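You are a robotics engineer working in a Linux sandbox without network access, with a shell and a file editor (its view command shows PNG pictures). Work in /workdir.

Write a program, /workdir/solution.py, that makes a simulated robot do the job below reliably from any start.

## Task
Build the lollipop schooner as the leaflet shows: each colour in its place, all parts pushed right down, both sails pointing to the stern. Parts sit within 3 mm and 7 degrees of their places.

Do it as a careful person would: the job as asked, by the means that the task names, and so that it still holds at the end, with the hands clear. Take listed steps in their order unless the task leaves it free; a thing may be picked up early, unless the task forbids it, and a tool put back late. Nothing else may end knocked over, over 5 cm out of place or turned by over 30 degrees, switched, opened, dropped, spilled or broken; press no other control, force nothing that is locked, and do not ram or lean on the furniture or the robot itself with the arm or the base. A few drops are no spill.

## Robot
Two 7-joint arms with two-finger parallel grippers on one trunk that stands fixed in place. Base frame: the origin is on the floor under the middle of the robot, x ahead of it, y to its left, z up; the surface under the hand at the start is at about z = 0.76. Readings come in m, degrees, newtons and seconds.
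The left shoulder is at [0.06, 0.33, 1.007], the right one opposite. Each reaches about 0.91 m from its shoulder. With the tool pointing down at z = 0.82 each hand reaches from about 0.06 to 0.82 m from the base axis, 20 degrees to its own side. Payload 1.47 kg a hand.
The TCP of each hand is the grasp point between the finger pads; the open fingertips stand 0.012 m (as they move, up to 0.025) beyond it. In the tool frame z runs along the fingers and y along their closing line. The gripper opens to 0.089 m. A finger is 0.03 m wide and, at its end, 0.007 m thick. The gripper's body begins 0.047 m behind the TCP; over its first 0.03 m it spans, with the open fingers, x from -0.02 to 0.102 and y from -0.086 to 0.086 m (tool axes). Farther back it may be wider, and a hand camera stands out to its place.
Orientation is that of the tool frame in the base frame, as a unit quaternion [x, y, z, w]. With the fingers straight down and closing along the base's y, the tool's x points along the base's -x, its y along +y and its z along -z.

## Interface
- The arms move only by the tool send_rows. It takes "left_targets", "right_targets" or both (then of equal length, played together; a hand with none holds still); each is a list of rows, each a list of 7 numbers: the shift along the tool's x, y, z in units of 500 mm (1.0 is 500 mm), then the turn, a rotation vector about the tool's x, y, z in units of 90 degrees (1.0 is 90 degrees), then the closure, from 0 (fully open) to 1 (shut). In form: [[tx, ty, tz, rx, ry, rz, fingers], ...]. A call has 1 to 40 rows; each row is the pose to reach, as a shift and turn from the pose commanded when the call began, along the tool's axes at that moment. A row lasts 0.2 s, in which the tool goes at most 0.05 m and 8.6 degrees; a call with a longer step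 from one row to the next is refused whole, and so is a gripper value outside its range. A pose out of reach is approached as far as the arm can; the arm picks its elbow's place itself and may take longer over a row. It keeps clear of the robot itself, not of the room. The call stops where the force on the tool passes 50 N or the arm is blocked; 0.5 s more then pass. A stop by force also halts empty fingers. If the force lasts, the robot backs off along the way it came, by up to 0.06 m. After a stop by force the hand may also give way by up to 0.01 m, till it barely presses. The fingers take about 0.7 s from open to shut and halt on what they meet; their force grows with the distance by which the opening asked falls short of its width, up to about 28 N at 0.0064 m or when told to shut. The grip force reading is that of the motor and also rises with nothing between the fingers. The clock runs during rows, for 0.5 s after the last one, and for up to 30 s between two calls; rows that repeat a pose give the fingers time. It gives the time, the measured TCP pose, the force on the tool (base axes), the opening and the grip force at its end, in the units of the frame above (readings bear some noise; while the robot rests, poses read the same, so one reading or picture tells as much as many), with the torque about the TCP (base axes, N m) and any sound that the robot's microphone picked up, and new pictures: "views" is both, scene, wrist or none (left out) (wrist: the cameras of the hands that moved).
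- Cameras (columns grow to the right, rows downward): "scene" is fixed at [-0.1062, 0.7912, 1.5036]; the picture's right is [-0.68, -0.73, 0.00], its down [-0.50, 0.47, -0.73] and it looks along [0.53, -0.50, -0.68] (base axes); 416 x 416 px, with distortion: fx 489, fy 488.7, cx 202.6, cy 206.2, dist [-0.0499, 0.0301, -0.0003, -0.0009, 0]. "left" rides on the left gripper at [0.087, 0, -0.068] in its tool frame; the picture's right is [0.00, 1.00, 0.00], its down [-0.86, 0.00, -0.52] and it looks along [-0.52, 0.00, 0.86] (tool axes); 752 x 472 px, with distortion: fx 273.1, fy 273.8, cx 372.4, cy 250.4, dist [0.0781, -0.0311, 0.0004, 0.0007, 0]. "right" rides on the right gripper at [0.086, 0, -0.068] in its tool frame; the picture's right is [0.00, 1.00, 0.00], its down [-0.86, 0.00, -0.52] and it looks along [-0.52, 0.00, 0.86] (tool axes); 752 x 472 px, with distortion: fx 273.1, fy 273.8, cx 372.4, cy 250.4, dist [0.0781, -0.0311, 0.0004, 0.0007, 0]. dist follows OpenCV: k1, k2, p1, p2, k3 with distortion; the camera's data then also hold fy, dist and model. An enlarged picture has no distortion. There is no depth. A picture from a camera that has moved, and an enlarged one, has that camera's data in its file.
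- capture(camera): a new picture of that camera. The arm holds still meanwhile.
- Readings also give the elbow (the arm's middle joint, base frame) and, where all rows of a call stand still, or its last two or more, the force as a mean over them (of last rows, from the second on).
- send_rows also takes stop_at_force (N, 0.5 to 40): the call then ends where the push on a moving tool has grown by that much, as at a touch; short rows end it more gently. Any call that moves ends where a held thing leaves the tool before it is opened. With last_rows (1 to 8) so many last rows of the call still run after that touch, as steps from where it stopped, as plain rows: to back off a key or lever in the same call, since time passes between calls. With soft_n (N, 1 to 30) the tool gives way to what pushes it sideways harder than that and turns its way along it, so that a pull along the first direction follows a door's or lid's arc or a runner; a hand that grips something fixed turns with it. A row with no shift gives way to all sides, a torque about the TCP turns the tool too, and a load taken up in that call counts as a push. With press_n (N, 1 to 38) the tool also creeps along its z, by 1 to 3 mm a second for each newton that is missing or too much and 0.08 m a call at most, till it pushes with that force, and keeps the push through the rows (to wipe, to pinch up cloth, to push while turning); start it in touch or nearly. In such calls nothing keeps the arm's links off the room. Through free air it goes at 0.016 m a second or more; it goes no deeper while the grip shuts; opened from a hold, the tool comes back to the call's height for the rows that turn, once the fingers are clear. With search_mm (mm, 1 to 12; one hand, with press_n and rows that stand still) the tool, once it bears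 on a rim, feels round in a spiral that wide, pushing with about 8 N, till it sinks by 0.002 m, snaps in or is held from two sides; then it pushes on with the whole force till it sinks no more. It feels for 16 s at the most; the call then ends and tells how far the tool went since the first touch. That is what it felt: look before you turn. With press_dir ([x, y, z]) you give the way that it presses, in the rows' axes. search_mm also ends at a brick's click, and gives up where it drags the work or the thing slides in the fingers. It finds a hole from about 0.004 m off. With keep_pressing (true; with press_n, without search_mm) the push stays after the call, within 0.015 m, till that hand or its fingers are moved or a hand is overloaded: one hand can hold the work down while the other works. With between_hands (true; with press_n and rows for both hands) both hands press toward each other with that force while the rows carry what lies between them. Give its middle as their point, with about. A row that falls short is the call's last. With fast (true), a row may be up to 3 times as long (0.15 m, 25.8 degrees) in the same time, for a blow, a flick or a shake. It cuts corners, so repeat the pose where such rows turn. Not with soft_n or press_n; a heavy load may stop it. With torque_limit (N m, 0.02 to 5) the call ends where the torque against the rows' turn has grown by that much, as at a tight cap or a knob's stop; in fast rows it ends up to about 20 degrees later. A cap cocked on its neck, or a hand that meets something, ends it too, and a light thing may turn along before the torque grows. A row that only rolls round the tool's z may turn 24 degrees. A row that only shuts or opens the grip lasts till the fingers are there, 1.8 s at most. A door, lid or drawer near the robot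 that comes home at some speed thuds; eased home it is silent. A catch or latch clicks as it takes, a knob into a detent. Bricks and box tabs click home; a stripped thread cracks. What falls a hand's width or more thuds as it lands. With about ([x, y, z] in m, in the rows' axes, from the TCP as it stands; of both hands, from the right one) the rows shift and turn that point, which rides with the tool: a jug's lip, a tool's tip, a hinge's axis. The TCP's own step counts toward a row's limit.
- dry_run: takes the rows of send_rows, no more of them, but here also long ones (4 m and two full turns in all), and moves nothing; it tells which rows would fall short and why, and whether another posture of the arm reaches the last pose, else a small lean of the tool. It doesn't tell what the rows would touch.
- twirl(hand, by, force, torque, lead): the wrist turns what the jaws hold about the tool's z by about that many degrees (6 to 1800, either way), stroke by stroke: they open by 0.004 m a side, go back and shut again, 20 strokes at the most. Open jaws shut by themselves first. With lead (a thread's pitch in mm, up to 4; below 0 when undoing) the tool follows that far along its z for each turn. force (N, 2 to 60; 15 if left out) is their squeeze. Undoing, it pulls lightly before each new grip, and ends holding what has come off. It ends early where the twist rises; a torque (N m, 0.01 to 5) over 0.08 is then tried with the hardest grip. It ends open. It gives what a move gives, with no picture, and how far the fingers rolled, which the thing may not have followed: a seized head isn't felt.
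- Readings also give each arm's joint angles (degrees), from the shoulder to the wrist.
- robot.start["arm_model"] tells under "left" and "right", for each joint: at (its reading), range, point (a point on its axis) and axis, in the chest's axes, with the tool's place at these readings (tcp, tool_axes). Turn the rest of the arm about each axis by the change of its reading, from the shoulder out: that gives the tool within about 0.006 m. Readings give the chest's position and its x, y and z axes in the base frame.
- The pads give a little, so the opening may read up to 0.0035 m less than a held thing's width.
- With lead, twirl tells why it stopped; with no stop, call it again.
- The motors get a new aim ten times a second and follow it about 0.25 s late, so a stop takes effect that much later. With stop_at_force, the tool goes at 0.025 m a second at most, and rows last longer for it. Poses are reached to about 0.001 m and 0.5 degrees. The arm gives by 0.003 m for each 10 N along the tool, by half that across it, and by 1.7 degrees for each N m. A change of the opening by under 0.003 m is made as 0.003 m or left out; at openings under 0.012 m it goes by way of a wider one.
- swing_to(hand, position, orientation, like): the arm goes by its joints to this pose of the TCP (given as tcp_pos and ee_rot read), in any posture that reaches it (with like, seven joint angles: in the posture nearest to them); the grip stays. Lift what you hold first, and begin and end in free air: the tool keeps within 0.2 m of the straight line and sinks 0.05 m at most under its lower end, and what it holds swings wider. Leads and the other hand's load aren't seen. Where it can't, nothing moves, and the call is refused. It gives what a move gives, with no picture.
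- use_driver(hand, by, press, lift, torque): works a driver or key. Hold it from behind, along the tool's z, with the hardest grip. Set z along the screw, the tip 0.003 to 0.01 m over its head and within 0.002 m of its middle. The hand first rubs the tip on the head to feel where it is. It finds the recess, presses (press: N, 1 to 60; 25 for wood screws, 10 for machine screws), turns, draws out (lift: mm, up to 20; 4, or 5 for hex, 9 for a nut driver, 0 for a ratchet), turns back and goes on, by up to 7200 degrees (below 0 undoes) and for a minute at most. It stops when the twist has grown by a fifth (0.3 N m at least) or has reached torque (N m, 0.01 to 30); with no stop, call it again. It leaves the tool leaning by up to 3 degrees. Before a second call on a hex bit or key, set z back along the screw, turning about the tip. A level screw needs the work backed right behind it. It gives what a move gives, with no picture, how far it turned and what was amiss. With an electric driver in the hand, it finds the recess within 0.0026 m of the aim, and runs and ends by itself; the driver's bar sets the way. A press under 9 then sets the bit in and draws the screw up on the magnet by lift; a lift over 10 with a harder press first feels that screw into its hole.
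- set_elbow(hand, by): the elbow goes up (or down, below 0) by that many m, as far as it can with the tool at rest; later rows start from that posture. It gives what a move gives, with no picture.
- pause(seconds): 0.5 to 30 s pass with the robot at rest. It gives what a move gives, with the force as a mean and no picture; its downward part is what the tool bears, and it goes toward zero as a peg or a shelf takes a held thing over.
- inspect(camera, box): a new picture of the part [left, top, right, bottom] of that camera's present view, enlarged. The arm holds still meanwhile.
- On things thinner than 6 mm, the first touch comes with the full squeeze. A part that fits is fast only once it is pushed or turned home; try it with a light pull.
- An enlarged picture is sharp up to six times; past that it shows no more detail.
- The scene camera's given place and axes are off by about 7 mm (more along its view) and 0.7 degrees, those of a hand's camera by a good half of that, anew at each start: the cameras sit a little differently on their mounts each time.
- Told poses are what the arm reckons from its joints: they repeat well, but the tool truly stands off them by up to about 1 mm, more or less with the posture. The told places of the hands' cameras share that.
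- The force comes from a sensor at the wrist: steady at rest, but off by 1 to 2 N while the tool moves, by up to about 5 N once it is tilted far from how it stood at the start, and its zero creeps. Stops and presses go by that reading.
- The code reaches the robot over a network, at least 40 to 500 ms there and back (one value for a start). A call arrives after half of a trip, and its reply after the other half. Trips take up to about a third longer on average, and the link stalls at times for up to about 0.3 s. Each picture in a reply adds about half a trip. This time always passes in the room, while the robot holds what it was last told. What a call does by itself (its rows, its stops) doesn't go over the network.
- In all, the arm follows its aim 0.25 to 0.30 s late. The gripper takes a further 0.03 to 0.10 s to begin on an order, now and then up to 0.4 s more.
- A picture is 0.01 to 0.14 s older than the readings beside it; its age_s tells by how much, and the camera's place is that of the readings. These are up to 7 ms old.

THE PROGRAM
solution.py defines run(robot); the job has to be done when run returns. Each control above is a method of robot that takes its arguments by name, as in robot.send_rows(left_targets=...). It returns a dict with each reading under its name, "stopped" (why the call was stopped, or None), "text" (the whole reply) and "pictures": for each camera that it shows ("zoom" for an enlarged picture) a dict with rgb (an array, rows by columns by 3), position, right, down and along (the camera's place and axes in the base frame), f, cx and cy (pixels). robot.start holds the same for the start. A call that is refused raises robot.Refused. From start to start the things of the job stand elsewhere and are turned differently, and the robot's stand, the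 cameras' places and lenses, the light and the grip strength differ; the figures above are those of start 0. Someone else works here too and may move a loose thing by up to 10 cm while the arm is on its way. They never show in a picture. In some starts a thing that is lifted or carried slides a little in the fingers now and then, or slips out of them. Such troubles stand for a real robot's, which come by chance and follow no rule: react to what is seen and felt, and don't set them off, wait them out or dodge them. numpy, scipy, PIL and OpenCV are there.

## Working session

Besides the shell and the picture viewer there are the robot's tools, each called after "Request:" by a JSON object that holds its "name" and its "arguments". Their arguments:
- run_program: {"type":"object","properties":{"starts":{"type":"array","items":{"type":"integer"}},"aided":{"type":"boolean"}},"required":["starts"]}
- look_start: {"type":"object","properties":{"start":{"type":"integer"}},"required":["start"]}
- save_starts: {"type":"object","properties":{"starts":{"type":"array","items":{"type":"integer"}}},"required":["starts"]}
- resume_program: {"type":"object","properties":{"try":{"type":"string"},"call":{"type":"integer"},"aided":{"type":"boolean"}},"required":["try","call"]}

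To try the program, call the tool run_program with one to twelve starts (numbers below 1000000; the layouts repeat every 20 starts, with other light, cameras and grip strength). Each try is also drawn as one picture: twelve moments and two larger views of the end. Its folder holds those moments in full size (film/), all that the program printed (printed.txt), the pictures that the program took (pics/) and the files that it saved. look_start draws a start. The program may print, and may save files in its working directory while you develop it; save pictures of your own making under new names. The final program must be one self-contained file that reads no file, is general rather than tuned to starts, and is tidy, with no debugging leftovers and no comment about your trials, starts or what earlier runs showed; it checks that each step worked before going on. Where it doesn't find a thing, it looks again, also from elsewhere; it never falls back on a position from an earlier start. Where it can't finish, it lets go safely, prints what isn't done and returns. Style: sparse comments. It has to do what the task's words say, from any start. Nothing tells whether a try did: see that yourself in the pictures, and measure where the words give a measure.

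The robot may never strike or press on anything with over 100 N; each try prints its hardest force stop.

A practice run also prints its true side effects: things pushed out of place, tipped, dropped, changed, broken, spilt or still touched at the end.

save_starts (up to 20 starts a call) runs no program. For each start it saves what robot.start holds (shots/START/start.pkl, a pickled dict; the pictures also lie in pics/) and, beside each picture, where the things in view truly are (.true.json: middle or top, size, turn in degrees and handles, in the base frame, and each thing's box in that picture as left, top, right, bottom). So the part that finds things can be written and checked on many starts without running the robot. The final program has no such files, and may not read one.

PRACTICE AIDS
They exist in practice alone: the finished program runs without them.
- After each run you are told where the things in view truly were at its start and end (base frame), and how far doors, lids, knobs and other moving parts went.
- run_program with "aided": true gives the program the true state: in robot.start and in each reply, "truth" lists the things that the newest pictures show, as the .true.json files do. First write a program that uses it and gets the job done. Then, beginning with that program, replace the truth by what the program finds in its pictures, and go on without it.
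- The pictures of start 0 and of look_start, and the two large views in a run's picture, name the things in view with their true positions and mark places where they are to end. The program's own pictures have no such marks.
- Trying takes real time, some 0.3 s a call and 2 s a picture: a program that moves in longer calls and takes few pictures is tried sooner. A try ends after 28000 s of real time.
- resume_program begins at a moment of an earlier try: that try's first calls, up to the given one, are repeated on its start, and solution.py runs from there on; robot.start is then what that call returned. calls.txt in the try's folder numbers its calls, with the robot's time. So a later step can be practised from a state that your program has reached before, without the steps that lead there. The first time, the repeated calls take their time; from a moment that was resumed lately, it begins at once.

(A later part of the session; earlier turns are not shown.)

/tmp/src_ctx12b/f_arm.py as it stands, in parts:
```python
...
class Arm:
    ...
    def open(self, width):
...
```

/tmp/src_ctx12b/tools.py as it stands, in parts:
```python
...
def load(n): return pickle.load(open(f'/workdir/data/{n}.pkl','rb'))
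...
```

View /workdir/v/a.jpg

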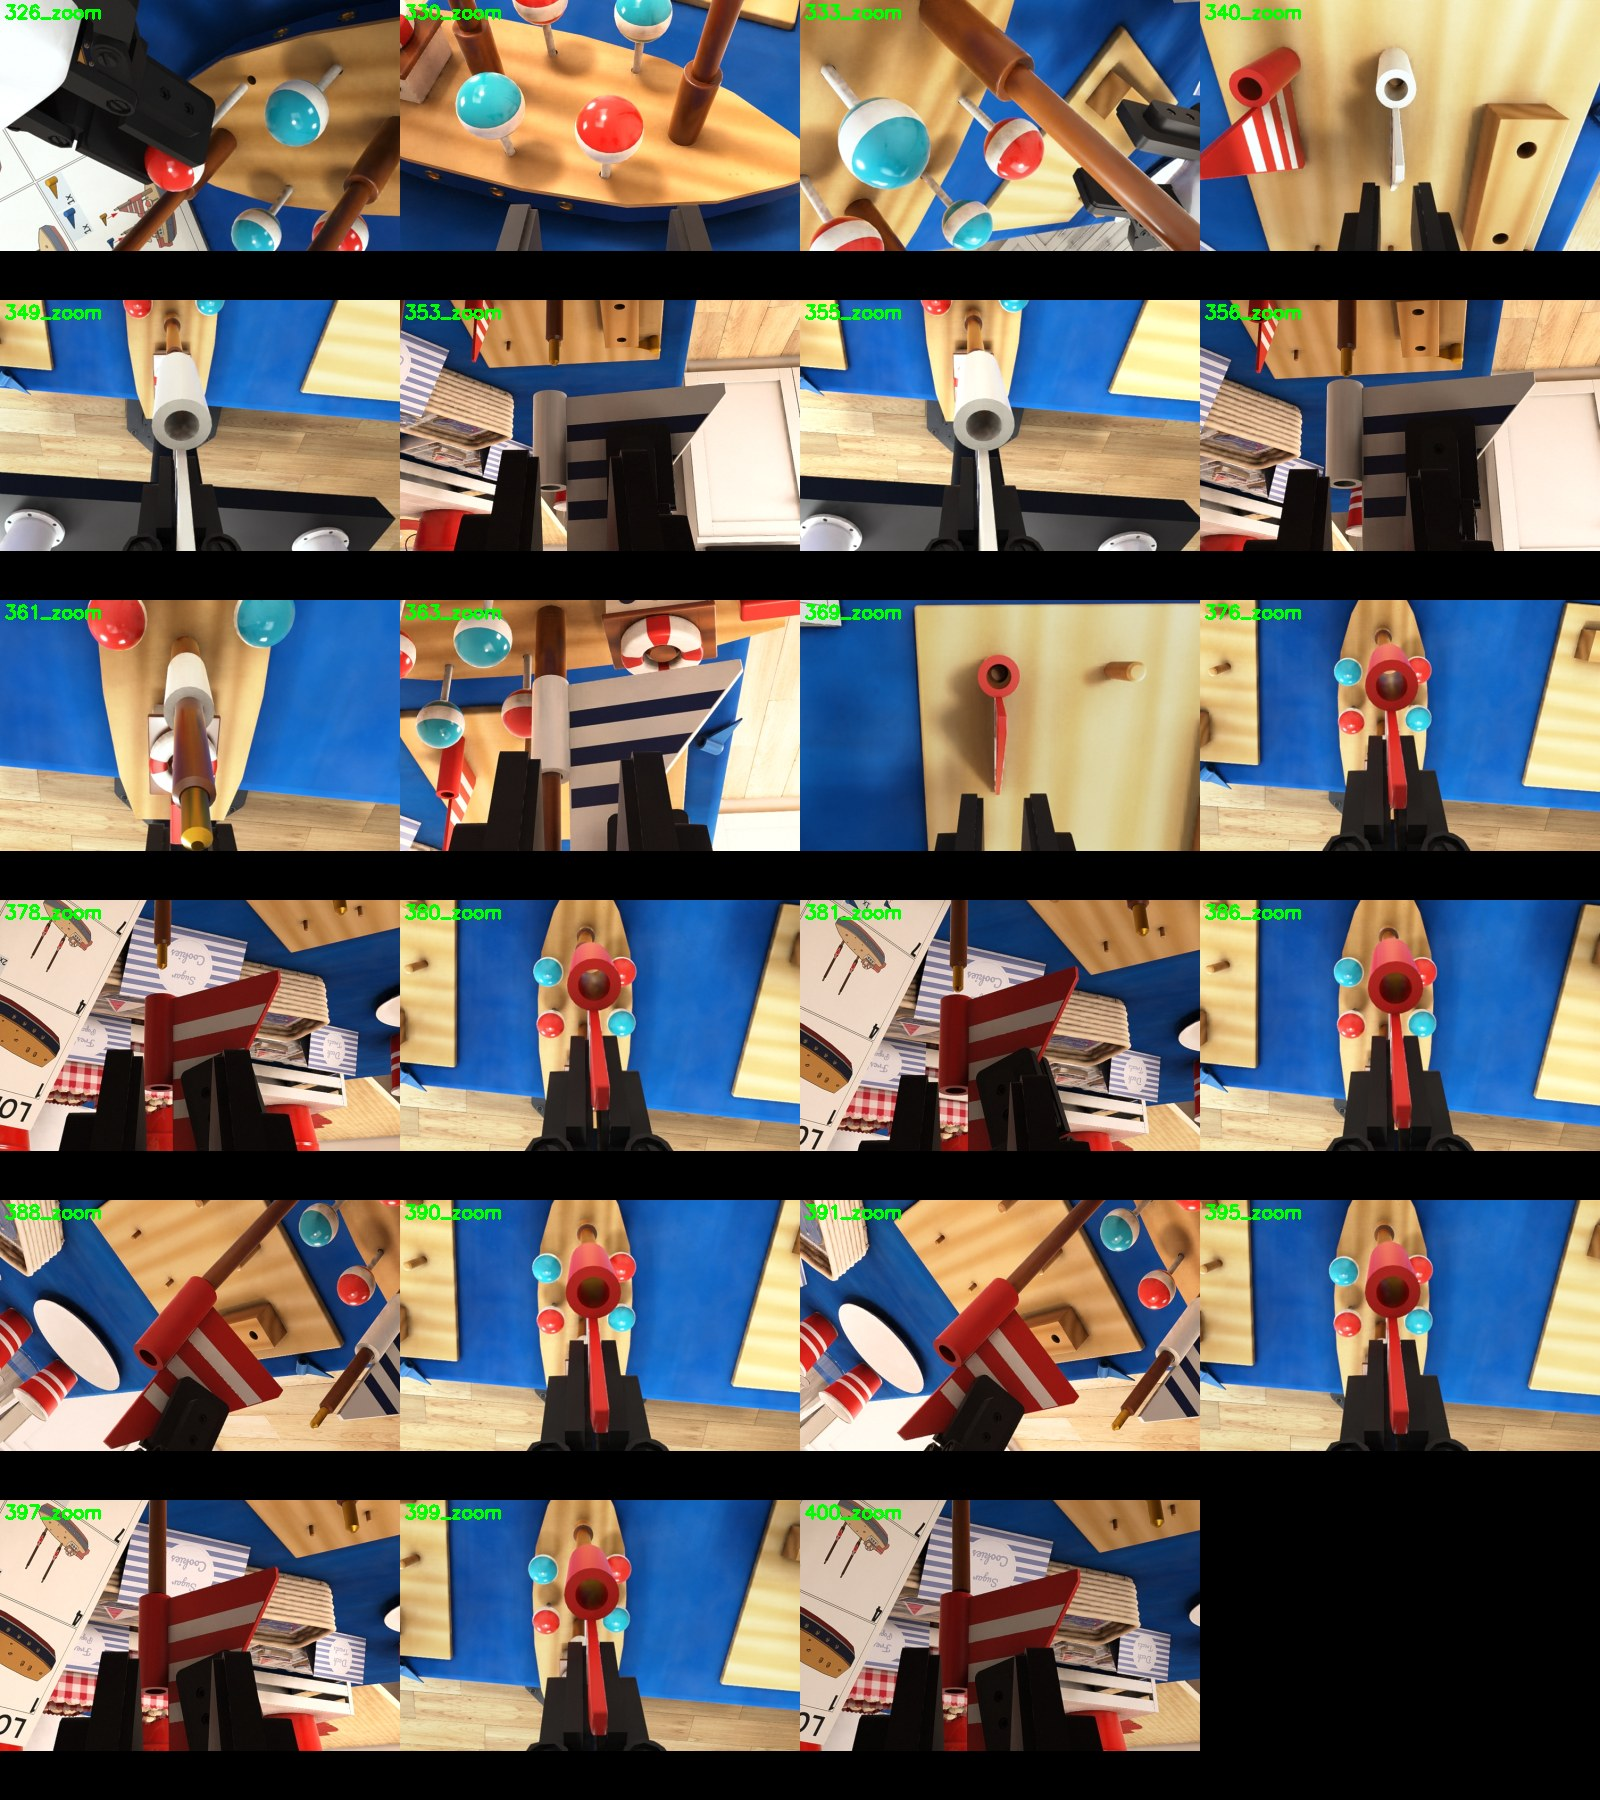

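```bash
cd /workdir; python3 - <<'E'
import cv2,numpy as np,json
d='runs/053_start205/pics/'
n=[380,381,386,388,395,397]
ims=[cv2.imread(d+f'{k}_zoom.png') for k in n]
print([i.shape for i in ims])
for k in [376,378,380,381,386,388,390,391,395,397,399,400,402,403]:
    try: print(k,json.load(open(d+f'{k}_zoom.json')))
    except Exception as e: print(k,e)
cv2.imwrite('v/a.jpg',np.vstack([np.hstack(ims[i:i+2]) for i in range(0,6,2)]),[1,92])
E
cat src/f_arm.py
```

```text
[(472, 752, 3), (472, 752, 3), (472, 752, 3), (472, 752, 3), (472, 752, 3), (472, 752, 3)]
376 {'position': [0.6547, 0.0834, 1.148], 'right': [0.0895, -0.996, 0.0056], 'down': [-0.9565, -0.0843, 0.2792], 'along': [-0.2777, -0.0303, -0.9602], 'f': 589.5, 'cx': 339.8, 'cy': 188.9, 'age_s': 0.046}
378 {'position': [0.4743, -0.1692, 1.1142], 'right': [-0.8656, 0.5009, -0.0016], 'down': [0.2043, 0.3559, 0.9119], 'along': [0.4573, 0.7889, -0.4103], 'f': 1046.5, 'cx': 333.0, 'cy': 150.4, 'age_s': 0.025}
380 {'position': [0.6521, 0.0768, 1.1363], 'right': [0.1066, -0.9942, -0.017], 'down': [-0.9568, -0.1072, 0.2703], 'along': [-0.2706, -0.0125, -0.9627], 'f': 600.0, 'cx': 344.2, 'cy': 187.9, 'age_s': 0.03}
381 {'position': [0.4744, -0.1692, 1.1141], 'right': [-0.8656, 0.5009, -0.0016], 'down': [0.2042, 0.3557, 0.912], 'along': [0.4573, 0.789, -0.4101], 'f': 1080.2, 'cx': 325.8, 'cy': 194.3, 'age_s': 0.036}
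386 {'position': [0.6502, 0.0742, 1.1363], 'right': [0.1057, -0.9941, -0.0244], 'down': [-0.9587, -0.1084, 0.2632], 'along': [-0.2642, -0.0044, -0.9644], 'f': 600.0, 'cx': 346.3, 'cy': 187.9, 'age_s': 0.017}
388 {'position': [0.6954, -0.1716, 1.1582], 'right': [-0.5585, -0.5728, -0.5999], 'down': [-0.6691, -0.1164, 0.7341], 'along': [-0.4903, 0.8114, -0.3182], 'f': 1007.7, 'cx': 384.8, 'cy': 571.2, 'age_s': 0.038}
390 {'position': [0.661, 0.0762, 1.1334], 'right': [0.0903, -0.9957, -0.0209], 'down': [-0.9408, -0.0922, 0.3265], 'along': [-0.327, -0.0098, -0.945], 'f': 599.7, 'cx': 342.2, 'cy': 196.4, 'age_s': 0.023}
391 {'position': [0.6953, -0.1716, 1.1582], 'right': [-0.5593, -0.5725, -0.5995], 'down': [-0.6686, -0.1159, 0.7346], 'along': [-0.49, 0.8116, -0.318], 'f': 993.9, 'cx': 389.8, 'cy': 573.5, 'age_s': 0.029}
395 {'position': [0.6602, 0.0774, 1.1343], 'right': [0.0909, -0.9959, -0.0079], 'down': [-0.9456, -0.0888, 0.3128], 'along': [-0.3122, -0.0209, -0.9498], 'f': 602.5, 'cx': 340.9, 'cy': 195.1, 'age_s': 0.036}
397 {'position': [0.4738, -0.1733, 1.104], 'right': [-0.8648, 0.5021, -0.0019], 'down': [0.2043, 0.3552, 0.9122], 'along': [0.4586, 0.7885, -0.4097], 'f': 1090.2, 'cx': 329.1, 'cy': 148.8, 'age_s': 0.029}
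399 {'position': [0.6663, 0.083, 1.1335], 'right': [0.1073, -0.9942, 0.0055], 'down': [-0.9327, -0.0988, 0.3467], 'along': [-0.3442, -0.0423, -0.9379], 'f': 597.2, 'cx': 339.2, 'cy': 199.7, 'age_s': 0.021}
400 {'position': [0.474, -0.1733, 1.1038], 'right': [-0.8651, 0.5016, -0.0014], 'down': [0.2046, 0.3554, 0.9121], 'along': [0.4579, 0.7888, -0.41], 'f': 1109.8, 'cx': 332.0, 'cy': 139.0, 'age_s': 0.017}
402 [Errno 2] No such file or directory: 'runs/053_start205/pics/402_zoom.json'
403 {'position': [0.6652, 0.0903, 1.1344], 'right': [0.1075, -0.9936, 0.032], 'down': [-0.934, -0.09, 0.3458], 'along': [-0.3407, -0.067, -0.9378], 'f': 599.7, 'cx': 336.1, 'cy': 200.6, 'age_s': 0.033}


# ---------------------------------------------------------------- arms

SPAN, BALL = 0.0888, 26 * MM
LINK_RADII = np.array([0.085, 0.08, 0.08, 0.09, 0.065, 0.06, 0.06, 0.06, 0.07, 0.055])
MARGIN = 0.012


class Arm:
    def __init__(self, robot, side, room):
        self.robot, self.side, self.room = robot, side, room
        start = robot.start
        self.chain = Chain(start['arm_model'][side], pose(start['chest position'], np.transpose(start['chest axes'])))
        self.other = self.load = self.grip = self.pinch = None
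        self.berth = 3.2
        self.foot = Thing('stand', pose(self.chain.shoulder), Shape([Piece(rod(100, -300, 0, sides=12), ANY, True)], 60))
        self.realm = Thing('stand', self.foot.T, Shape([Piece(rod(120, -300, 330, sides=12), ANY, True)], 60))
        self.read(start)
        self.closure = float(np.clip(1 - self.width / SPAN, 0, 1))
        self.lens = start['pictures'][side]
        self.told_mount = self.mount = inv(self.T) @ camera_pose(self.lens)
        self.balance = np.ones(3, np.float32)

    def read(self, reply, expected=None):
        told = pose(reply[self.side + '_tcp_pos'], Rotation.from_quat(reply[self.side + '_ee_rot']).as_matrix())
        as_expected = expected is not None and np.less(gap(told, expected), (1.5 * MM, 0.4)).all()
        self.T = expected if as_expected else told
        self.q = np.radians(reply[self.side + '_joint angles'])
        self.width = reply[self.side + '_gripper_width']
        self.force, self.squeeze = np.array(reply[self.side + '_ft_force']), reply[self.side + '_finger_force']
        self.carry()

    def carry(self):
        if self.load:
            self.load.T = self.T @ self.grip

    def hold(self, thing):
        self.load, self.grip = thing, thing and inv(self.T) @ thing.T

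    # -------- what is in the way

    def links(self, points, axes):
        """Centres of the balls that cover the arm."""
        shoulder, upper, wrist = points[:, 1], points[:, 2], points[:, 5]
        forearm = [wrist - d * self.chain.signs[4] * axes[:, 4] for d in (0.32, 0.24, 0.16, 0.08)]
        return np.stack([shoulder, (shoulder + upper) / 2, upper, points[:, 3], *forearm, wrist, points[:, 6]], 1)

    def hand(self, T=None, width=None):
        width = self.width if width is None else width
        return Thing('hand', self.T if T is None else T, hand_shape(round(max(width, 0), 4)), self.berth)

    def body(self, q=None, width=None):
        T, points, axes = self.chain.forward(self.q if q is None else q)
        balls = [Thing('arm', pose(c), ball_shape(r), self.berth) for c, r in zip(self.links(points, axes)[0], LINK_RADII)]
        return balls + [self.hand(None if q is None else T[0], width)]

    def link_clearance(self, q, things):
        centres = self.links(*self.chain.forward(q)[1:])[:, 2:]
        gaps = [(t.distance(centres, 0.1 + 0.02 * t.berth) - LINK_RADII[2:]) / t.berth for t in things]
        return np.min([self.room.ground(centres) - LINK_RADII[2:], *gaps], (0, 2))

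    def obstacles(self):
        return [t for t in self.room.things if t is not self.load] + self.other.body() + [self.foot, self.other.foot]

    def clearance(self, q, things):
        T = self.chain.forward(q)[0]
        gaps = [self.room.clearance(self.hand().shape, T, things), self.link_clearance(q, things)]
        if self.load:
            gaps.append(self.room.clearance(self.load.shape, T @ self.grip, things))
        return np.min(gaps, 0)

    def posture(self, T, things, through=(), near=None):
        """A posture at T from which the poses `through` can be reached in straight lines, and its cost."""
        Q, cost = self.chain.postures(T)
        if near is not None:
            cost = cost + ((Q - near) ** 2) @ [0.12, 0.1, 0.12, 0.1, 0.12, 0.1, 0.03]
        order = np.argsort(cost)[:60]
        if len(order):
            order = order[self.link_clearance(Q[order], things) > MARGIN + 3 * MM][:24:2]
        if len(order):
            Q, cost = Q[order], cost[order]
            for target in through:
                ends, ok = self.chain.track(np.tile(target, (len(Q), 1, 1)), Q)
                ok &= self.link_clearance(ends, things) > MARGIN / 2
                cost = cost + np.where(ok, np.maximum(0, self.chain.strain(ends) - self.chain.strain(Q)), np.inf)
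            if np.isfinite(cost.min()):
                return Q[cost.argmin()], cost.min()
        return (None, np.inf) if near is None else self.posture(T, things, through)

    def passable(self, a, b, things, choosy):
        """Whether the way between two postures has room, the more the farther it is from its ends."""
        T = self.chain.forward(np.linspace(a, b, 9))[0]
        if choosy and self.load and T[:, 0, 3].min() < min(self.room.front + 0.04, T[0, 0, 3] - 0.01, T[-1, 0, 3] - 0.01):
            return False
        length = norm(np.diff(apply(T, [[0, 0, 0.12], [0.11, 0, -0.08], [0, 0, -0.25]]), axis=0), axis=2).max(1).sum()
        share = np.linspace(0, 1, int(length / 0.015) + 2)
        gaps = self.clearance(a + share[:, None] * (b - a), things)
        first, last = gaps[[0, -1]] - 0.2 * np.abs(gaps[[0, -1]])
        quick, slow = (np.minimum(first + slope * share * length, last + slope * (1 - share) * length)
                       for slope in (0.15, 0.04 if choosy else 0.015))
        return (gaps >= np.minimum(quick, np.clip(slow, MARGIN / (2 if choosy else 3), MARGIN))).all()

    def waypoints(self, goal, things, count=90):
        """Postures straight over and behind both ends of a move, and random ones with room round them."""
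        ends = self.chain.forward([self.q, goal])[0]
        exits = np.array([shifted(T, d * way) for T in ends for way in (Z, -T[:3, 2]) for d in (0.04, 0.08, 0.13, 0.19)])
        share = np.clip(RNG.uniform(-0.3, 1.3, (count, 1)), 0, 1)
        seeds = self.q + share * (goal - self.q) + RNG.normal(size=(count, 7)) * (0.08 + 1.2 * share * (1 - share))
        poses = self.chain.forward(seeds)[0]
        shifts = RNG.random((count, 1)) * (ends[0, :3, 3] + share * (ends[1] - ends[0])[:3, 3] - poses[:, :3, 3])
        shifts += RNG.uniform(0.03, 0.28, (count, 1)) * (Z + 0.35 * RNG.normal(size=(count, 3)))
        Q = self.chain.track(np.vstack([exits, moved(poses, shifts)]), np.vstack([np.repeat([self.q, goal], 8, 0), seeds]))[0]
        need = np.where(np.arange(len(Q)) < len(exits), 0.8 * self.clearance([self.q, goal], things).min(), np.inf)
        return Q[np.isfinite(self.chain.strain(Q)) & (self.clearance(Q, things) > np.clip(need, 2 * MM, 1.3 * MARGIN))]

    def route(self, goal):
        """Postures that lead to the goal past everything; a load is kept over the table if it can be."""
        things = self.obstacles()
        if self.clearance([goal], things)[0] <= 0:
            return []
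        if self.passable(self.q, goal, things, True):
            return [goal]
        for choosy in (True, False):
            nodes = np.vstack([self.q, goal, self.waypoints(goal, things)])
            marks = np.hstack([self.chain.forward(nodes)[0][:, :3, 3], 0.08 * nodes])
            lengths, known = norm(marks - marks[:, None], axis=2) ** 1.5 + 0.02, set()
            lengths[0, 1] = 0.01
            for _ in range(120):
                before, path = dijkstra(lengths, indices=0, return_predecessors=True)[1], [1]
                while path[0] > 0:
                    path.insert(0, before[path[0]])
                if path[0] < 0:
                    break
                for i, j in set(zip(path, path[1:])) - known:
                    if not self.passable(nodes[i], nodes[j], things, choosy):
                        lengths[i, j] = lengths[j, i] = np.inf
                        break
                    known.add((i, j))
                else:
                    return nodes[path[1:]]
        return []

    # -------- moves

    def rows(self, poses, **options):
        """Sends the poses as rows; returns why the call was stopped, if it was."""
        steps = [inv(self.T) @ T for T in poses]
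        rows = [[*(D[:3, 3] / 0.5).tolist(), *(rotvec(D[:3, :3]) * 2 / np.pi).tolist(), self.closure] for D in steps]
        reply = self.robot.send_rows(**{self.side + '_targets': rows}, **options)
        self.read(reply, None if reply['stopped'] or 'press_n' in options else poses[-1])
        return reply['stopped']

    def line(self, *stops, step=0.02, **options):
        poses = []
        for a, b in zip((self.T,) + stops, stops):
            shift, degrees = gap(a, b)
            count = int(max(shift / step, degrees / 6, degrees * 0.001 / step)) + 1
            poses += [blend(a, b, k / count) for k in range(1, count + 1)]
        poses.append(stops[-1])
        for k in range(0, len(poses), 40):
            stopped = self.rows(poses[k:k + 40], **options)
            if stopped:
                return stopped
        return None

    def open(self, width):
        closure = float(np.clip(1 - width / SPAN, 0, 1))
        change = abs(closure - self.closure) * SPAN
        if 0.4 * MM < change < 3.2 * MM:
            self.open(width + 7 * MM)
        if change > 0.4 * MM:
            self.closure = closure
            if self.rows([self.T]):
                self.rows([self.T])

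    def shut(self, width):
        """Grips something this wide: a lollipop's ball gently, all else firmly."""
        self.open(width - 2.8 * MM if width == BALL else 0)
        if not self.grasps(width):
            self.rows([self.T] * 3)
        return self.grasps(width)

    def grasps(self, width):
        return max(width - 4 * MM, 0.2 * width) < self.width < width + 2.5 * MM and self.squeeze > 1

    def swing(self, q, splits=0):
        """Goes straight through joint space, in pieces that the robot takes no detour for; says whether it got there."""
        poses = self.chain.forward(np.linspace(self.q, q, 15))[0]
        T, track = poses[-1], poses[:, :3, 3]
        sag = min(track[0, 2], track[-1, 2]) - track[:, 2].min()
        bow = norm(track - np.linspace(track[0], track[-1], 15), axis=1).max()
        if splits < 4 and (np.abs(q - self.q).max() > (1.0 if self.load else 2.2) or sag > 0.035 or bow > 0.15):
            return self.swing((self.q + q) / 2, splits + 1) and self.swing(q, splits + 1)
        try:
            reply = self.robot.swing_to(hand=self.side, position=T[:3, 3].tolist(), like=np.degrees(q).tolist(),
                                        orientation=Rotation.from_matrix(T[:3, :3]).as_quat().tolist())
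        except self.robot.Refused:
            if splits < 4:
                return self.swing((self.q + q) / 2, splits + 2) and self.swing(q, splits + 2)
            self.line(*poses[2::2], step=0.005, stop_at_force=8)
            return np.less(gap(self.T, T), (0.01, 3)).all() and np.abs(q - self.q).max() < 0.4
        self.read(reply)
        if reply['stopped']:
            raise Trouble(f'the {self.side} arm was stopped on its way')
        return True

    def back_out(self):
        """Leaves a tight spot by feel, in the direction with the most room; says whether it moved."""
        things = self.obstacles()
        if self.clearance([self.q], things)[0] > 2 * MM:
            return False
        shifts = 0.05 * unit(np.vstack([Z, -self.T[:3, 2], Z + RNG.normal(size=(40, 3))]))
        poses = np.array([shifted(self.T, share * shift) for shift in shifts for share in (0.1, 0.25, 0.5, 0.75, 1)])
        Q, ok = self.chain.track(poses, np.tile(self.q, (len(poses), 1)))
        gaps = np.where(ok, self.clearance(Q, things), -1).reshape(len(shifts), -1)
        best = np.minimum(gaps, 5 * MM).sum(1).argmax()
        return gaps[best, -1] > 3 * MM and not self.line(shifted(self.T, shifts[best]), step=0.005, stop_at_force=5)

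    def reach(self, q):
        """Goes to the posture if there is a clear way. Where the robot balks, the other arm gets a wider berth."""
        path = self.route(q)
        if not len(path) and self.back_out():
            path = self.route(q)
        if all(self.swing(via) for via in path):
            return len(path) > 0
        self.other.berth = min(self.other.berth + 0.4, 5)
        return False

    def travel(self, q):
        """Goes to the posture, with the other arm out of the way if need be."""
        ahead = self.body(q)
        if self.other.clearance([self.other.q], ahead)[0] > MARGIN and self.reach(q):
            return
        for via in (q, (self.q + q) / 2):
            ahead += self.body(via)
            self.dismiss_other(ahead)
            if self.reach(q):
                return
        if not (self.park() and self.reach(q)):
            raise Trouble(f'no clear way for the {self.side} arm')

    def dismiss_other(self, keep_off=()):
        if not self.other.park(keep_off):
            self.park()
            self.other.park(keep_off)

    def bodies(self, poses):
        """The arm as it will stand at these tool poses, going there in straight lines."""
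        Q = self.chain.track(np.array(poses), np.tile(self.q, (len(poses), 1)))[0]
        return [thing for q in Q for thing in self.body(q, self.width + 0.02)]

    def make_room(self, poses):
        ahead = self.bodies(poses)
        if self.other.clearance([self.other.q], ahead)[0] < MARGIN:
            self.other.park(ahead)

    def park(self, keep_off=()):
        """Goes to its own side, high over the table."""
        sign, things = np.sign(self.chain.shoulder[1]), self.obstacles() + list(keep_off)
        away = sign * self.T[1, 3] > 0.48 and self.T[2, 3] > self.room.table + 0.35
        if away and self.clearance([self.q], things)[0] > 1.5 * MARGIN:
            return True
        for places in (((0.36, 0.62, 0.36), (0.36, 0.5, 0.36)), ((0.25, 0.76, 0.4), (0.34, 0.62, 0.5), (0.36, 0.3, 0.46))):
            poses = [frame([x, sign * y, self.room.table + z], -Z, level(a)) for x, y, z in places for a in range(0, 360, 60)]
            options = [self.posture(T, things, near=self.q) for T in poses]
            options = [o for o in options if o[0] is not None and self.clearance([o[0]], things)[0] > 1.3 * MARGIN]
            if any(self.reach(q) for q, _ in sorted(options, key=lambda o: o[1])[:3]):
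                return True
        return False

    # -------- pictures

    def camera(self, T=None):
        T = self.T if T is None else T
        return Camera(self.lens, T @ self.mount, [self.hand(T)] + self.other.body())

    def picture(self, points=None):
        """The whole view, or the part of it that holds the points."""
        if points is None:
            picture = self.robot.capture(camera=self.side)['pictures'][self.side]
        else:
            size, local = self.camera().size, apply(inv(self.T @ self.mount), points)
            local = np.clip(local / np.maximum(local[:, 2:], 1e-3), -1.4, 1.4)
            uv = np.clip(cv2.projectPoints(local, 0 * Z, 0 * Z, *lens_of(self.lens))[0][:, 0], 0, size)
            half = size / 2 * np.clip(((np.ptp(uv, axis=0) + 12) / size).max(), 1 / 6, 1)
            middle = np.clip((uv.min(0) + uv.max(0)) / 2, half, size - half)
            window = np.r_[middle - half, middle + half].astype(int).tolist()
            picture = self.robot.inspect(camera=self.side, box=window)['pictures']['zoom']
        self.T = camera_pose(picture) @ inv(self.told_mount)
        self.carry()
        return View(picture, self.T @ self.mount, [self.hand()] + self.other.body(), self)

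    def viewpoints(self, target, distances, penalty):
        """Costs and tool poses for seeing the target, cheapest first; `penalty` rates directions from it to the camera."""
        options = []
        for rise, bearing in itertools.product((20, 32, 45, 58, 72), range(0, 360, 24)):
            way = level(bearing, rise)
            cost = penalty(way)
            for roll, aim in itertools.product(range(0, 360, 45), (-4, 18)) if cost < 6 else []:
                C = frame(target, -way, -Z) @ turn(Z, roll) @ turn(X, -aim) @ inv(self.mount)
                lean = (angle(C[:3, 2], -Z) / 60) ** 2
                for k, distance in enumerate(distances) if lean < 2 else []:
                    T = shifted(C, way * distance)
                    if 0.25 < norm(T[:3, 3] - 0.25 * T[:3, 2] - self.chain.shoulder) < 0.66:
                        options.append((cost + 0.4 * k + lean + 2 * norm(T[:3, 3] - self.T[:3, 3]), T))
        return sorted(options, key=lambda o: o[0])

    def look_at(self, points, distances, penalty, hiders, keep_off=()):
        """Brings the camera to where it sees the points, if it can."""
        target, things = points.mean(0), self.obstacles() + list(keep_off)
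        options = self.viewpoints(target, distances, penalty)

        def hidden(T):
            return 8 * (1 - self.camera(T).sees(points, hiders).mean())

        for _ in range(4):
            away, lowest, best = self.camera().eye - target, 12, None
            if 0.8 * min(distances) < norm(away) < 1.1 * max(distances) and self.clearance([self.q], things)[0] > MARGIN:
                lowest, best = min((lowest, best), (penalty(unit(away)) + hidden(self.T), self.q), key=lambda o: o[0])
            for k in range(0, len(options), 60):
                batch = [o for o in options[k:k + 60] if o[0] < lowest]
                if not batch:
                    break
                gaps = self.room.clearance(self.hand().shape, np.array([T for _, T in batch]), things)
                for (cost, T), room in zip(batch, gaps):
                    if room > 0.018 and len(self.chain.postures(T, 15)[0]) and (cost := cost + hidden(T)) < lowest:
                        q, strain = self.posture(T, things, near=self.q)
                        if cost + 0.5 * strain < lowest:
                            lowest, best = cost + 0.5 * strain, q
            if best is None or best is self.q or self.reach(best):
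                return best is not None
            barred = self.chain.forward(best)[0][0]
            options = [o for o in options if norm((backed(o[1], 0.1) - backed(barred, 0.1))[:3, 3]) > 0.14]
        return False
```

View /workdir/v/a.jpg

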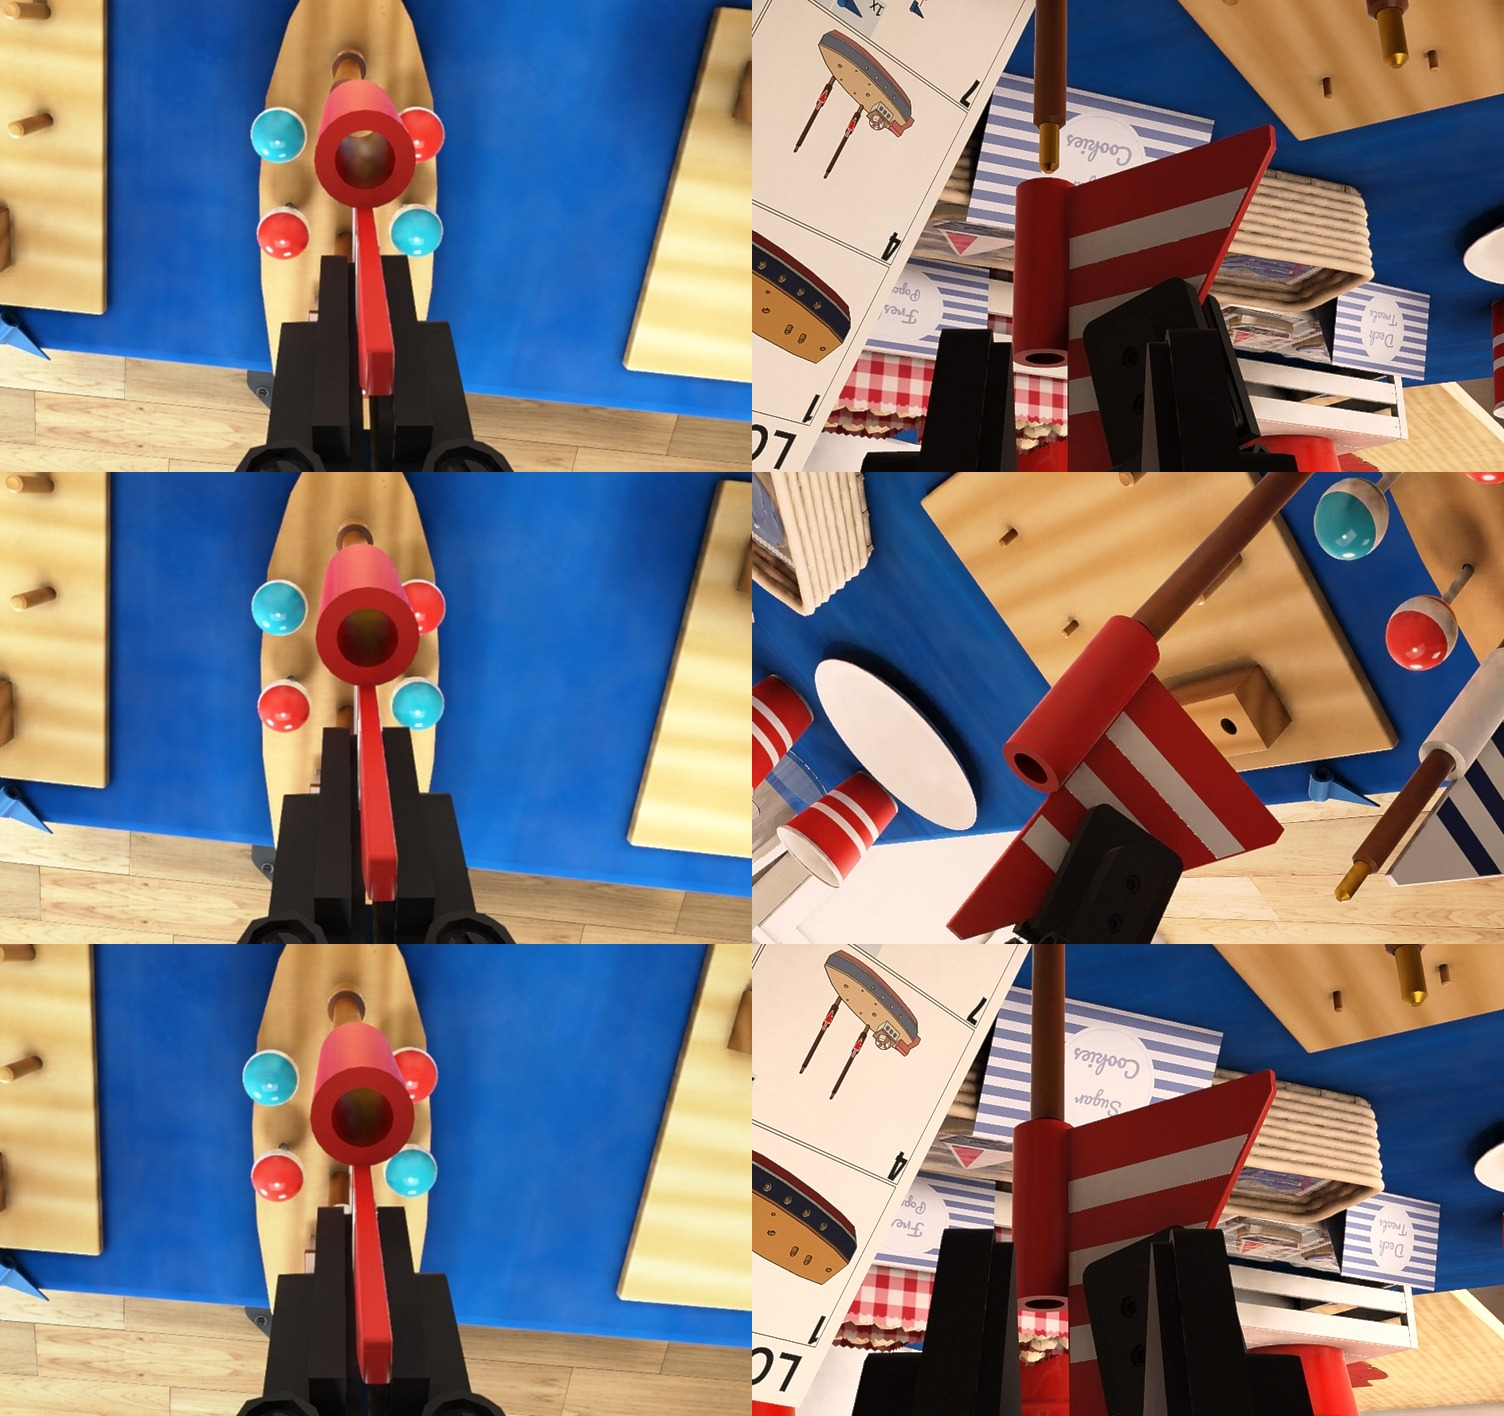

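```bash
cd /workdir; cat src/zdev.py | head -120; cat tr.sh; grep -n -i "stop\|block" runs/053_start208/calls.txt | head; grep -h "lower" runs/05[02]_start*/printed.txt runs/048_start*/printed.txt | grep -i sail | head -60
```

```text
import pickle, time, traceback, sys, os
np.set_printoptions(precision=1,suppress=True,linewidth=200)
LOGF=open('log.txt','w',buffering=1); DEV=dict(n=0,t=0,depth=0,truth=[],fit=0,t0=time.time(),B=None,cpu=0)
os.makedirs('ov',exist_ok=True)
def log(*a): print(f"{DEV['n']:4d} {DEV['t']:5.0f} "+'  '*DEV['depth']+' '.join(map(str,a)),file=LOGF)
NAMES={'boat hull':'hull','red rudder':'rudder','white cabin':'cabin','small lifebuoy':'lifebuoy'}
class Spy:
    def __init__(s,r): s.r=r; s.start=r.start; s.Refused=r.Refused
    def __getattr__(s,k):
        def f(**kw):
            DEV['n']+=1
            try: r=getattr(s.r,k)(**kw)
            except s.r.Refused as e: log('REFUSED',k,str(e)[:200]); raise
            DEV['t']=r.get('time',DEV['t'])
            if r.get('truth') and r.get('pictures'): DEV['truth']=r['truth']
            if r.get('stopped') or 'press_n' in kw: log('STOP',k,str(r.get('stopped'))[:150],{a:b for a,b in kw.items() if 'targets' not in a and a not in('like','position','orientation')})
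            for l in r.get('text','').split('\n'):
                if any(w in l.lower() for w in ('click','thud','sound','heard','crack')): log('SOUND',l[:150])
            return r
        return f
def terr(t):
    c=[u for u in DEV['truth'] if NAMES.get(u['name'],u['name'])==t.kind]
    if not c: return ''
    u=min(c,key=lambda u:norm(t.middle-u['centre']))
    return f"err{(t.middle-u['centre'])*1e3} tilt {angle(t.T[:3,2],Z):.0f}/{u['tilt']}"
def overlay(view,things,scene):
    im=np.clip(view.rgb,0,255).astype('uint8')
    for t in things:
        P,n,c,_=outline(t,view,scene,2000)
        if len(P):
            for u in np.round(view.project(apply(t.T,P))[0]).astype(int): im[u[1]-1:u[1]+1,u[0]-1:u[0]+1]=(0,255,0)
    return im
_fit=fit
def fit(priors,views,scene,*a,**k):
    before={t:t.T for t in priors}; _fit(priors,views,scene,*a,**k)
    who=sys._getframe(1).f_code.co_name
    if who=='refit': who=sys._getframe(2).f_code.co_name
    if who=='best': return
    DEV['fit']+=1
    for t in priors:
        d=t.middle-apply(before[t],t.shape.middle)
        log(f"fit{DEV['fit']} {who} {t.kind} sup {t.support:.2f}/{t.lines} moved{d*1e3} {gap(before[t],t.T)[1]:.1f}deg {terr(t)}")
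    if who!='look_over':
        sc=list(priors)+[t for t in scene if t not in priors]
        ims=[cv2.resize(overlay(v,list(priors),sc),(752,472)) for v in views[:12]]
        ims+=[0*ims[0]]*(len(ims)%2*(len(ims)>1))
        cv2.imwrite(f"ov/{DEV['fit']:03d}_{who}.jpg",np.vstack([np.hstack(ims[i:i+2]) for i in range(0,len(ims),2)])[...,::-1])
def brief(a):
    if isinstance(a,Thing): return a.kind
    if isinstance(a,Arm): return a.side
    if isinstance(a,Place): return a.name
    if isinstance(a,Choice): return f"{a.arm.side} cost {a.cost:.1f} w{a.width*1e3:.0f} tilts {[round(angle(T[:3,2],-Z)) for T in a.poses]} at{a.tool[:3,3]*1e3}"
    if isinstance(a,(bool,np.bool_,str)) or a is None: return str(a)
    if isinstance(a,(float,int)): return f'{a:.3g}'
    if isinstance(a,tuple): return ' '.join(map(brief,a))
    if isinstance(a,np.ndarray) and a.shape==(3,): return str(a*1e3)
    return ''
def dump():
    B=DEV['B']; th=[t for t in B.room.things if t.kind in SHAPES]
    pickle.dump(dict(things=[(t.kind,t.T) for t in th],inside=B.room.inside,walls=B.room.walls.astype('f2'),mishaps=B.room.mishaps,front=B.room.front,mounted={p.name:th.index(t) for p,t in B.mounted.items()},
        missing=[(t.kind,t.T) for t in B.missing],arms=[dict(q=a.q,T=a.T,width=a.width,closure=a.closure,pinch=a.pinch,grip=a.grip,mount=a.mount,balance=a.balance,load=th.index(a.load) if a.load else None) for a in B.arms]),open(f"state{DEV['n']}.pkl",'wb'))
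def restore(B,f):
    S=pickle.load(open(f,'rb')); B.room.things=th=[Thing(*t) for t in S['things']]; B.room.inside,B.room.front=S['inside'],S['front']; B.room.walls=S.get('walls',B.room.walls)
    B.hull=th[0]; B.boards=th[1:3]; B.mounted={p:th[S['mounted'][p.name]] for p in PLACES if p.name in S['mounted']}; B.missing=[Thing(*t) for t in S['missing']]
    for a,d in zip(B.arms,S['arms']): a.__dict__.update(d); a.load=None if d['load'] is None else th[d['load']]
def trace(cls,name):
    f=getattr(cls,name,None)
    if f is None: return
    def g(s,*a,**k):
        if cls is not Arm: DEV['B']=s
        log('>',name,brief(s) if cls is Arm else '',brief(a)); DEV['depth']+=1; c=time.process_time()
        try: r=f(s,*a,**k)
        except Trouble as e:
            if not hasattr(e,'logged'): log('TROUBLE',e); e.logged=1; dump()
            raise
        finally: DEV['depth']-=1
        x=''
        if name=='close_on': x=f"width {a[0].width*1e3:.1f}"
        if name=='lower': x=f"left {(a[0].T-a[2])[:3,3]*1e3} F{a[0].force} w{a[0].width*1e3:.1f}"
        if name=='verify': dump()
        if name=='verify' and a[-1] in s.mounted: e=s.error(a[-1],s.mounted[a[-1]]); x=f"high {e[0]*1e3:.1f} aside {e[1]*1e3:.1f} twist {e[2]:.1f} lean {e[3]:.1f}"
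        if x or r is not None or time.process_time()-c>8: log('<',name,brief(r),x,f'cpu {time.process_time()-c:.0f}')
        return r
    setattr(cls,name,g)
for n_ in 'survey look_over find_again locate plan pick close_on pass_on insert lower let_go mount verify see_load recover set_down push free adjust check_all'.split(): trace(Builder,n_)
trace(Arm,'park')
_to=turn_over
def turn_over(t,*a):
    r=_to(t,*a)
    if r: log('FLIP',t.kind)
    return r
_ho=hole_offset
def hole_offset(c,r,V,s):
    d=_ho(c,r,V,s); log('HOLE',d*1e3,[(round(heading(v.eye-c)),round(90-angle(v.eye-c,Z))) for v in V]); return d
_shut=Arm.shut
def shut(s,w):
    r=_shut(s,w)
    if not r: log('SHUT',s.width,s.squeeze)
    return r
Arm.shut=shut
_bo=Arm.back_out
def back_out(s):
    r=_bo(s); log('BACKOUT' if r else 'noroute',s.side); return r
Arm.back_out=back_out
class Cap(BaseException): pass
_attempt=Builder.attempt
def attempt(s,*a):
    if s.tries['trouble']>=DEV.get('cap',5) or time.time()-DEV['t0']>2600: log('CAP'); dump(); raise Cap()
    def guarded(*b):
        try: return a[0](*b)
        except Trouble: raise
        except Exception: log('CRASH',traceback.format_exc()); dump(); raise
    return _attempt(s,guarded,*a[1:])
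Builder.attempt=attempt
def run(robot):
    try:
        if 'left' not in robot.start.get('pictures',{}) or 'right' not in robot.start['pictures']:
            robot.start['pictures']={c:robot.capture(camera=c)['pictures'][c] for c in ('left','right')}
# tr.sh RUN [before] [after]: log round troubles
bash lg.sh $1 | grep -v ' hull sup\|< insert\|> insert\|> verify\|> pick\|< plan\|park True\|fit[0-9]* look_over\|check_all\|< lower True\|< verify' | cut -c1-130 | grep -B${2:-7} -A${3:-2} 'FLIP\|TROUBLE\|CRASH\|SHUT\|BACKOUT\|REFUSED'
```

View /workdir/runs/053_start208/film.png

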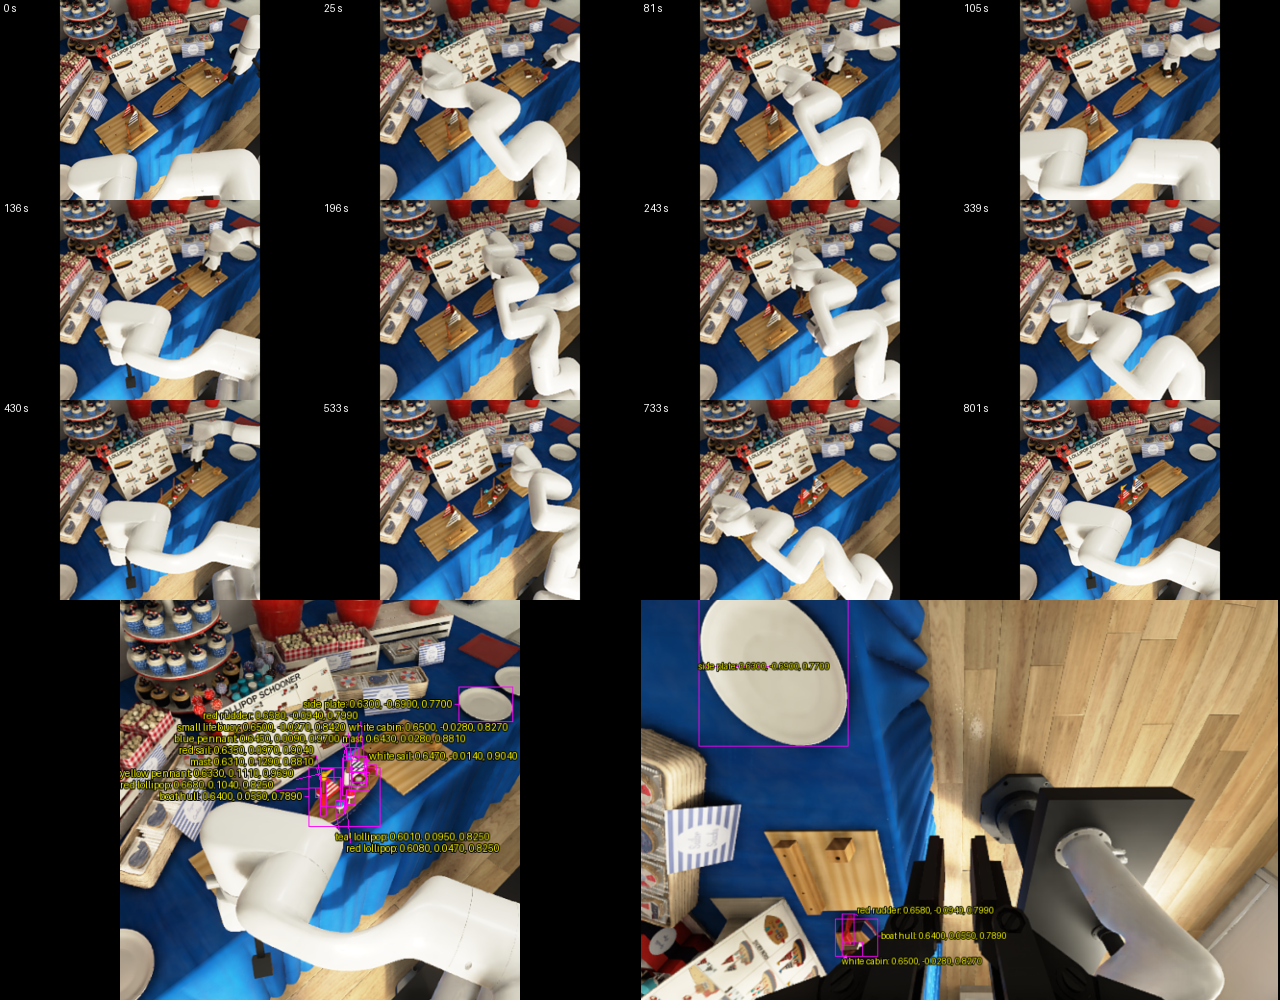

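```bash
cd /workdir; cat lg.sh; for d in runs/04[6-9]_start* runs/05[0-2]_start*; do bash lg.sh $(basename $d) 2>/dev/null | awk -v d=$(basename $d) '/> insert .*sail/{on=1;s=""} on&&/STOP|< lower/{s=s" | "$0} /< insert|TROUBLE/{if(on)print d,s; on=0}' | sed 's/  */ /g; s/STOP send_rows[^{]*{/S{/g; s/cpu [0-9]*//g' | cut -c1-330; done | awk '{n=gsub(/S\{/,"S{"); if(n>1||/False/)print; else c++} END{print c,"plain"}'; python3 - <<'E'
import re
L=[l.split() for l in open('/workdir/runs/053_start208/calls.txt')]
p=0
for l in L:
    t=float(l[1])
    if l[3]=='swing_to' and t-p>4.5: print(l,round(t-p,1))
    p=t
E
```

```text
# lg.sh RUN [grep -v pattern]: short log
grep -v 'survey\|fit[0-9]* search\|> see_load\|< see_load\|> close_on\|> let_go\|> park\|< pick\|> lower\|> plan' runs/*$1/log.txt | sed 's/stopped in row \([0-9]*\) ([a-z]* hand): the force on the tool changed.*/force row \1/; s/; the commanded pose.*//; s/ cpu [0-9]$//; s/  */ /g' | cut -c1-170
047_start133 | 334 593 STOP send_rows force row 6 | 335 595 STOP send_rows force row 4 | 335 595 < lower False left [ 1.5 -4.9 114.9] F[ 0.2 0.2 -0.8] w2.8 | 343 610 STOP send_rows force row 34 | 343 610 < lower True left [ 0.4 -0.8 -1.3] F[0.1 0.2 0.3] w2.8
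047_start136 | 341 734 STOP send_rows force row 33 | 342 736 STOP send_rows force row 4 | 342 736 < lower False left [ 1.8 -0.3 6.5] F[-1. 0.8 -0.4] w2.7 | 354 768 STOP send_rows force row 34 | 354 768 < lower True left [ 0.5 -0.1 0.5] F[-1.2 1. 0. ] w2.7
048_start146 | 309 688 STOP send_rows force row 21 | 310 693 < lower False left [0.1 0.8 3.4] F[-1.5 0.2 5.2] w2.7 | 319 719 STOP send_rows force row 34 | 319 719 < lower True left [-0.2 0.3 1. ] F[ 0. -0.6 0.3] w3.2
051_start146 | 290 591 S{'press_n': 6, 'press_dir': [0.264221651985574, -0.03613099436266049, 0.9637849707628665]} | 294 605 S{'press_n': 15, 'press_dir': [0.264221651985574, -0.03613099436266049, 0.9637849707628665]} | 296 610 S{'press_n': 24, 'press_dir': [0.264221651985574, -0.03613099436266049, 0.9637849707628665]} | 298 614
051_start146 | 357 734 < lower True left [ 0.9 -0.7 -0.2] F[-0.3 0. 3. ] w2.7 | 358 737 S{'press_n': 6, 'press_dir': [-0.04604132272750012, -0.00048826854770123553, 0.9989394166791734]} | 360 742 S{'press_n': 15, 'press_dir': [-0.04604132272750012, -0.00048826854770123553, 0.9989394166791734]} | 362 746 S{'press_n': 24, 'press_d
052_start176 | 341 660 STOP send_rows force row 34 | 342 661 STOP send_rows force row 3 | 342 661 < lower False left [ 1.5 -1. 2.6] F[-0.4 0.1 1.2] w2.8 | 349 685 STOP send_rows force row 34 | 349 685 < lower True left [ 1. -0.3 0.9] F[-0.3 0.1 0.6] w2.8
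58 plain
['31', '61.0', 's', 'swing_to'] 19.3
['101', '167.0', 's', 'swing_to'] 4.7
['189', '303.8', 's', 'swing_to'] 4.6
['220', '357.4', 's', 'swing_to'] 8.6
['229', '376.6', 's', 'swing_to'] 5.0
['249', '427.5', 's', 'swing_to'] 9.3
['268', '464.7', 's', 'swing_to'] 7.6
['297', '514.4', 's', 'swing_to'] 8.7
['336', '589.1', 's', 'swing_to'] 5.0
['362', '631.9', 's', 'swing_to'] 4.9
```

```bash
cd /workdir; awk '{k=$4; if(k=="swing_to")c="w"; else if(k=="send_rows")c="r"; else if(k=="inspect")c="I"; else c="C"; if($1%50==1)printf "\n%d ",$1; printf "%s",c}' runs/053_start208/calls.txt; echo; ls runs/053_start208/pics | grep png | sort -n | tr '\n' ' ' | sed 's/_zoom.png//g; s/.png//g'
```

```text
1 rrrrwwCCwCwCwCwCwCwCwCwCwwwIwIwrwwIrrrwwIwIrIIrrrr
51 IIwwwrwwIrrrwwwIwIrIIrrrIIwrrwwwwIrrrwwIwIrIIrrrII
101 wrwwwwIrrrwIrwwwIrIIrrrIIwwwwwwwwwIrrrwIwwwwwIrIIr
151 rrIwIwwwwrwwwwwIrrrwwwwIrwIrIIwIrrrIwIwwwwwwwIrrrw
201 wwwwIwIrIIwwwIrrrIIwwwwwIrrrwrrrrwCwCwCwwCrwIrrrww
251 wwwrrrrwwCwCwCwwCwrwwwwwwIrrrwwIwwIrIIwwIrrrIIwrww
301 wIrrrwwwwwwwwwwwwIwwwIrwwwIwIrrrIwIwrwwwIrrrwwwwIw
351 IrIIrrrIwIIwwwIwwwwwwIrrrwwwwIwwIrIIrrrIwIwrwwwIrr
401 rwwIwIrIIrrrIIwwIrrrwwrrrwCwCwCwwCrwIrrrwwwIwIrIIr
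451 rrIIwrwwCwCwwCwwCw
000_left 000_right 000_scene 008_left 009_right 011_right 014_right 017_right 019_right 021_left 024_left 026_left 029_left 034 036 043 050 053 055 056 062 063 072 081 083 086 087 091 092 102 109 111 114 115 119 120 129 135 140 143 144 148 149 161 166 173 175 176 181 183 195 204 207 210 211 213 217 219 228 238 240 242 243 248 252 253 260 271_right 273_right 275_right 278_right 282 298_right 300_right 302_right 306_right 315 322 325 327 328 331 336 337 343 360 365 370 372 376 378 385 393 395 397 398 403 405 406 410 417 426 429 431 432 436 438 445 451 453 455 456 460 461 464 475_left 477_left 479_left 482_left 485 492 494 497 498 502 503 508_left 510_left 513_left 516_left 
```

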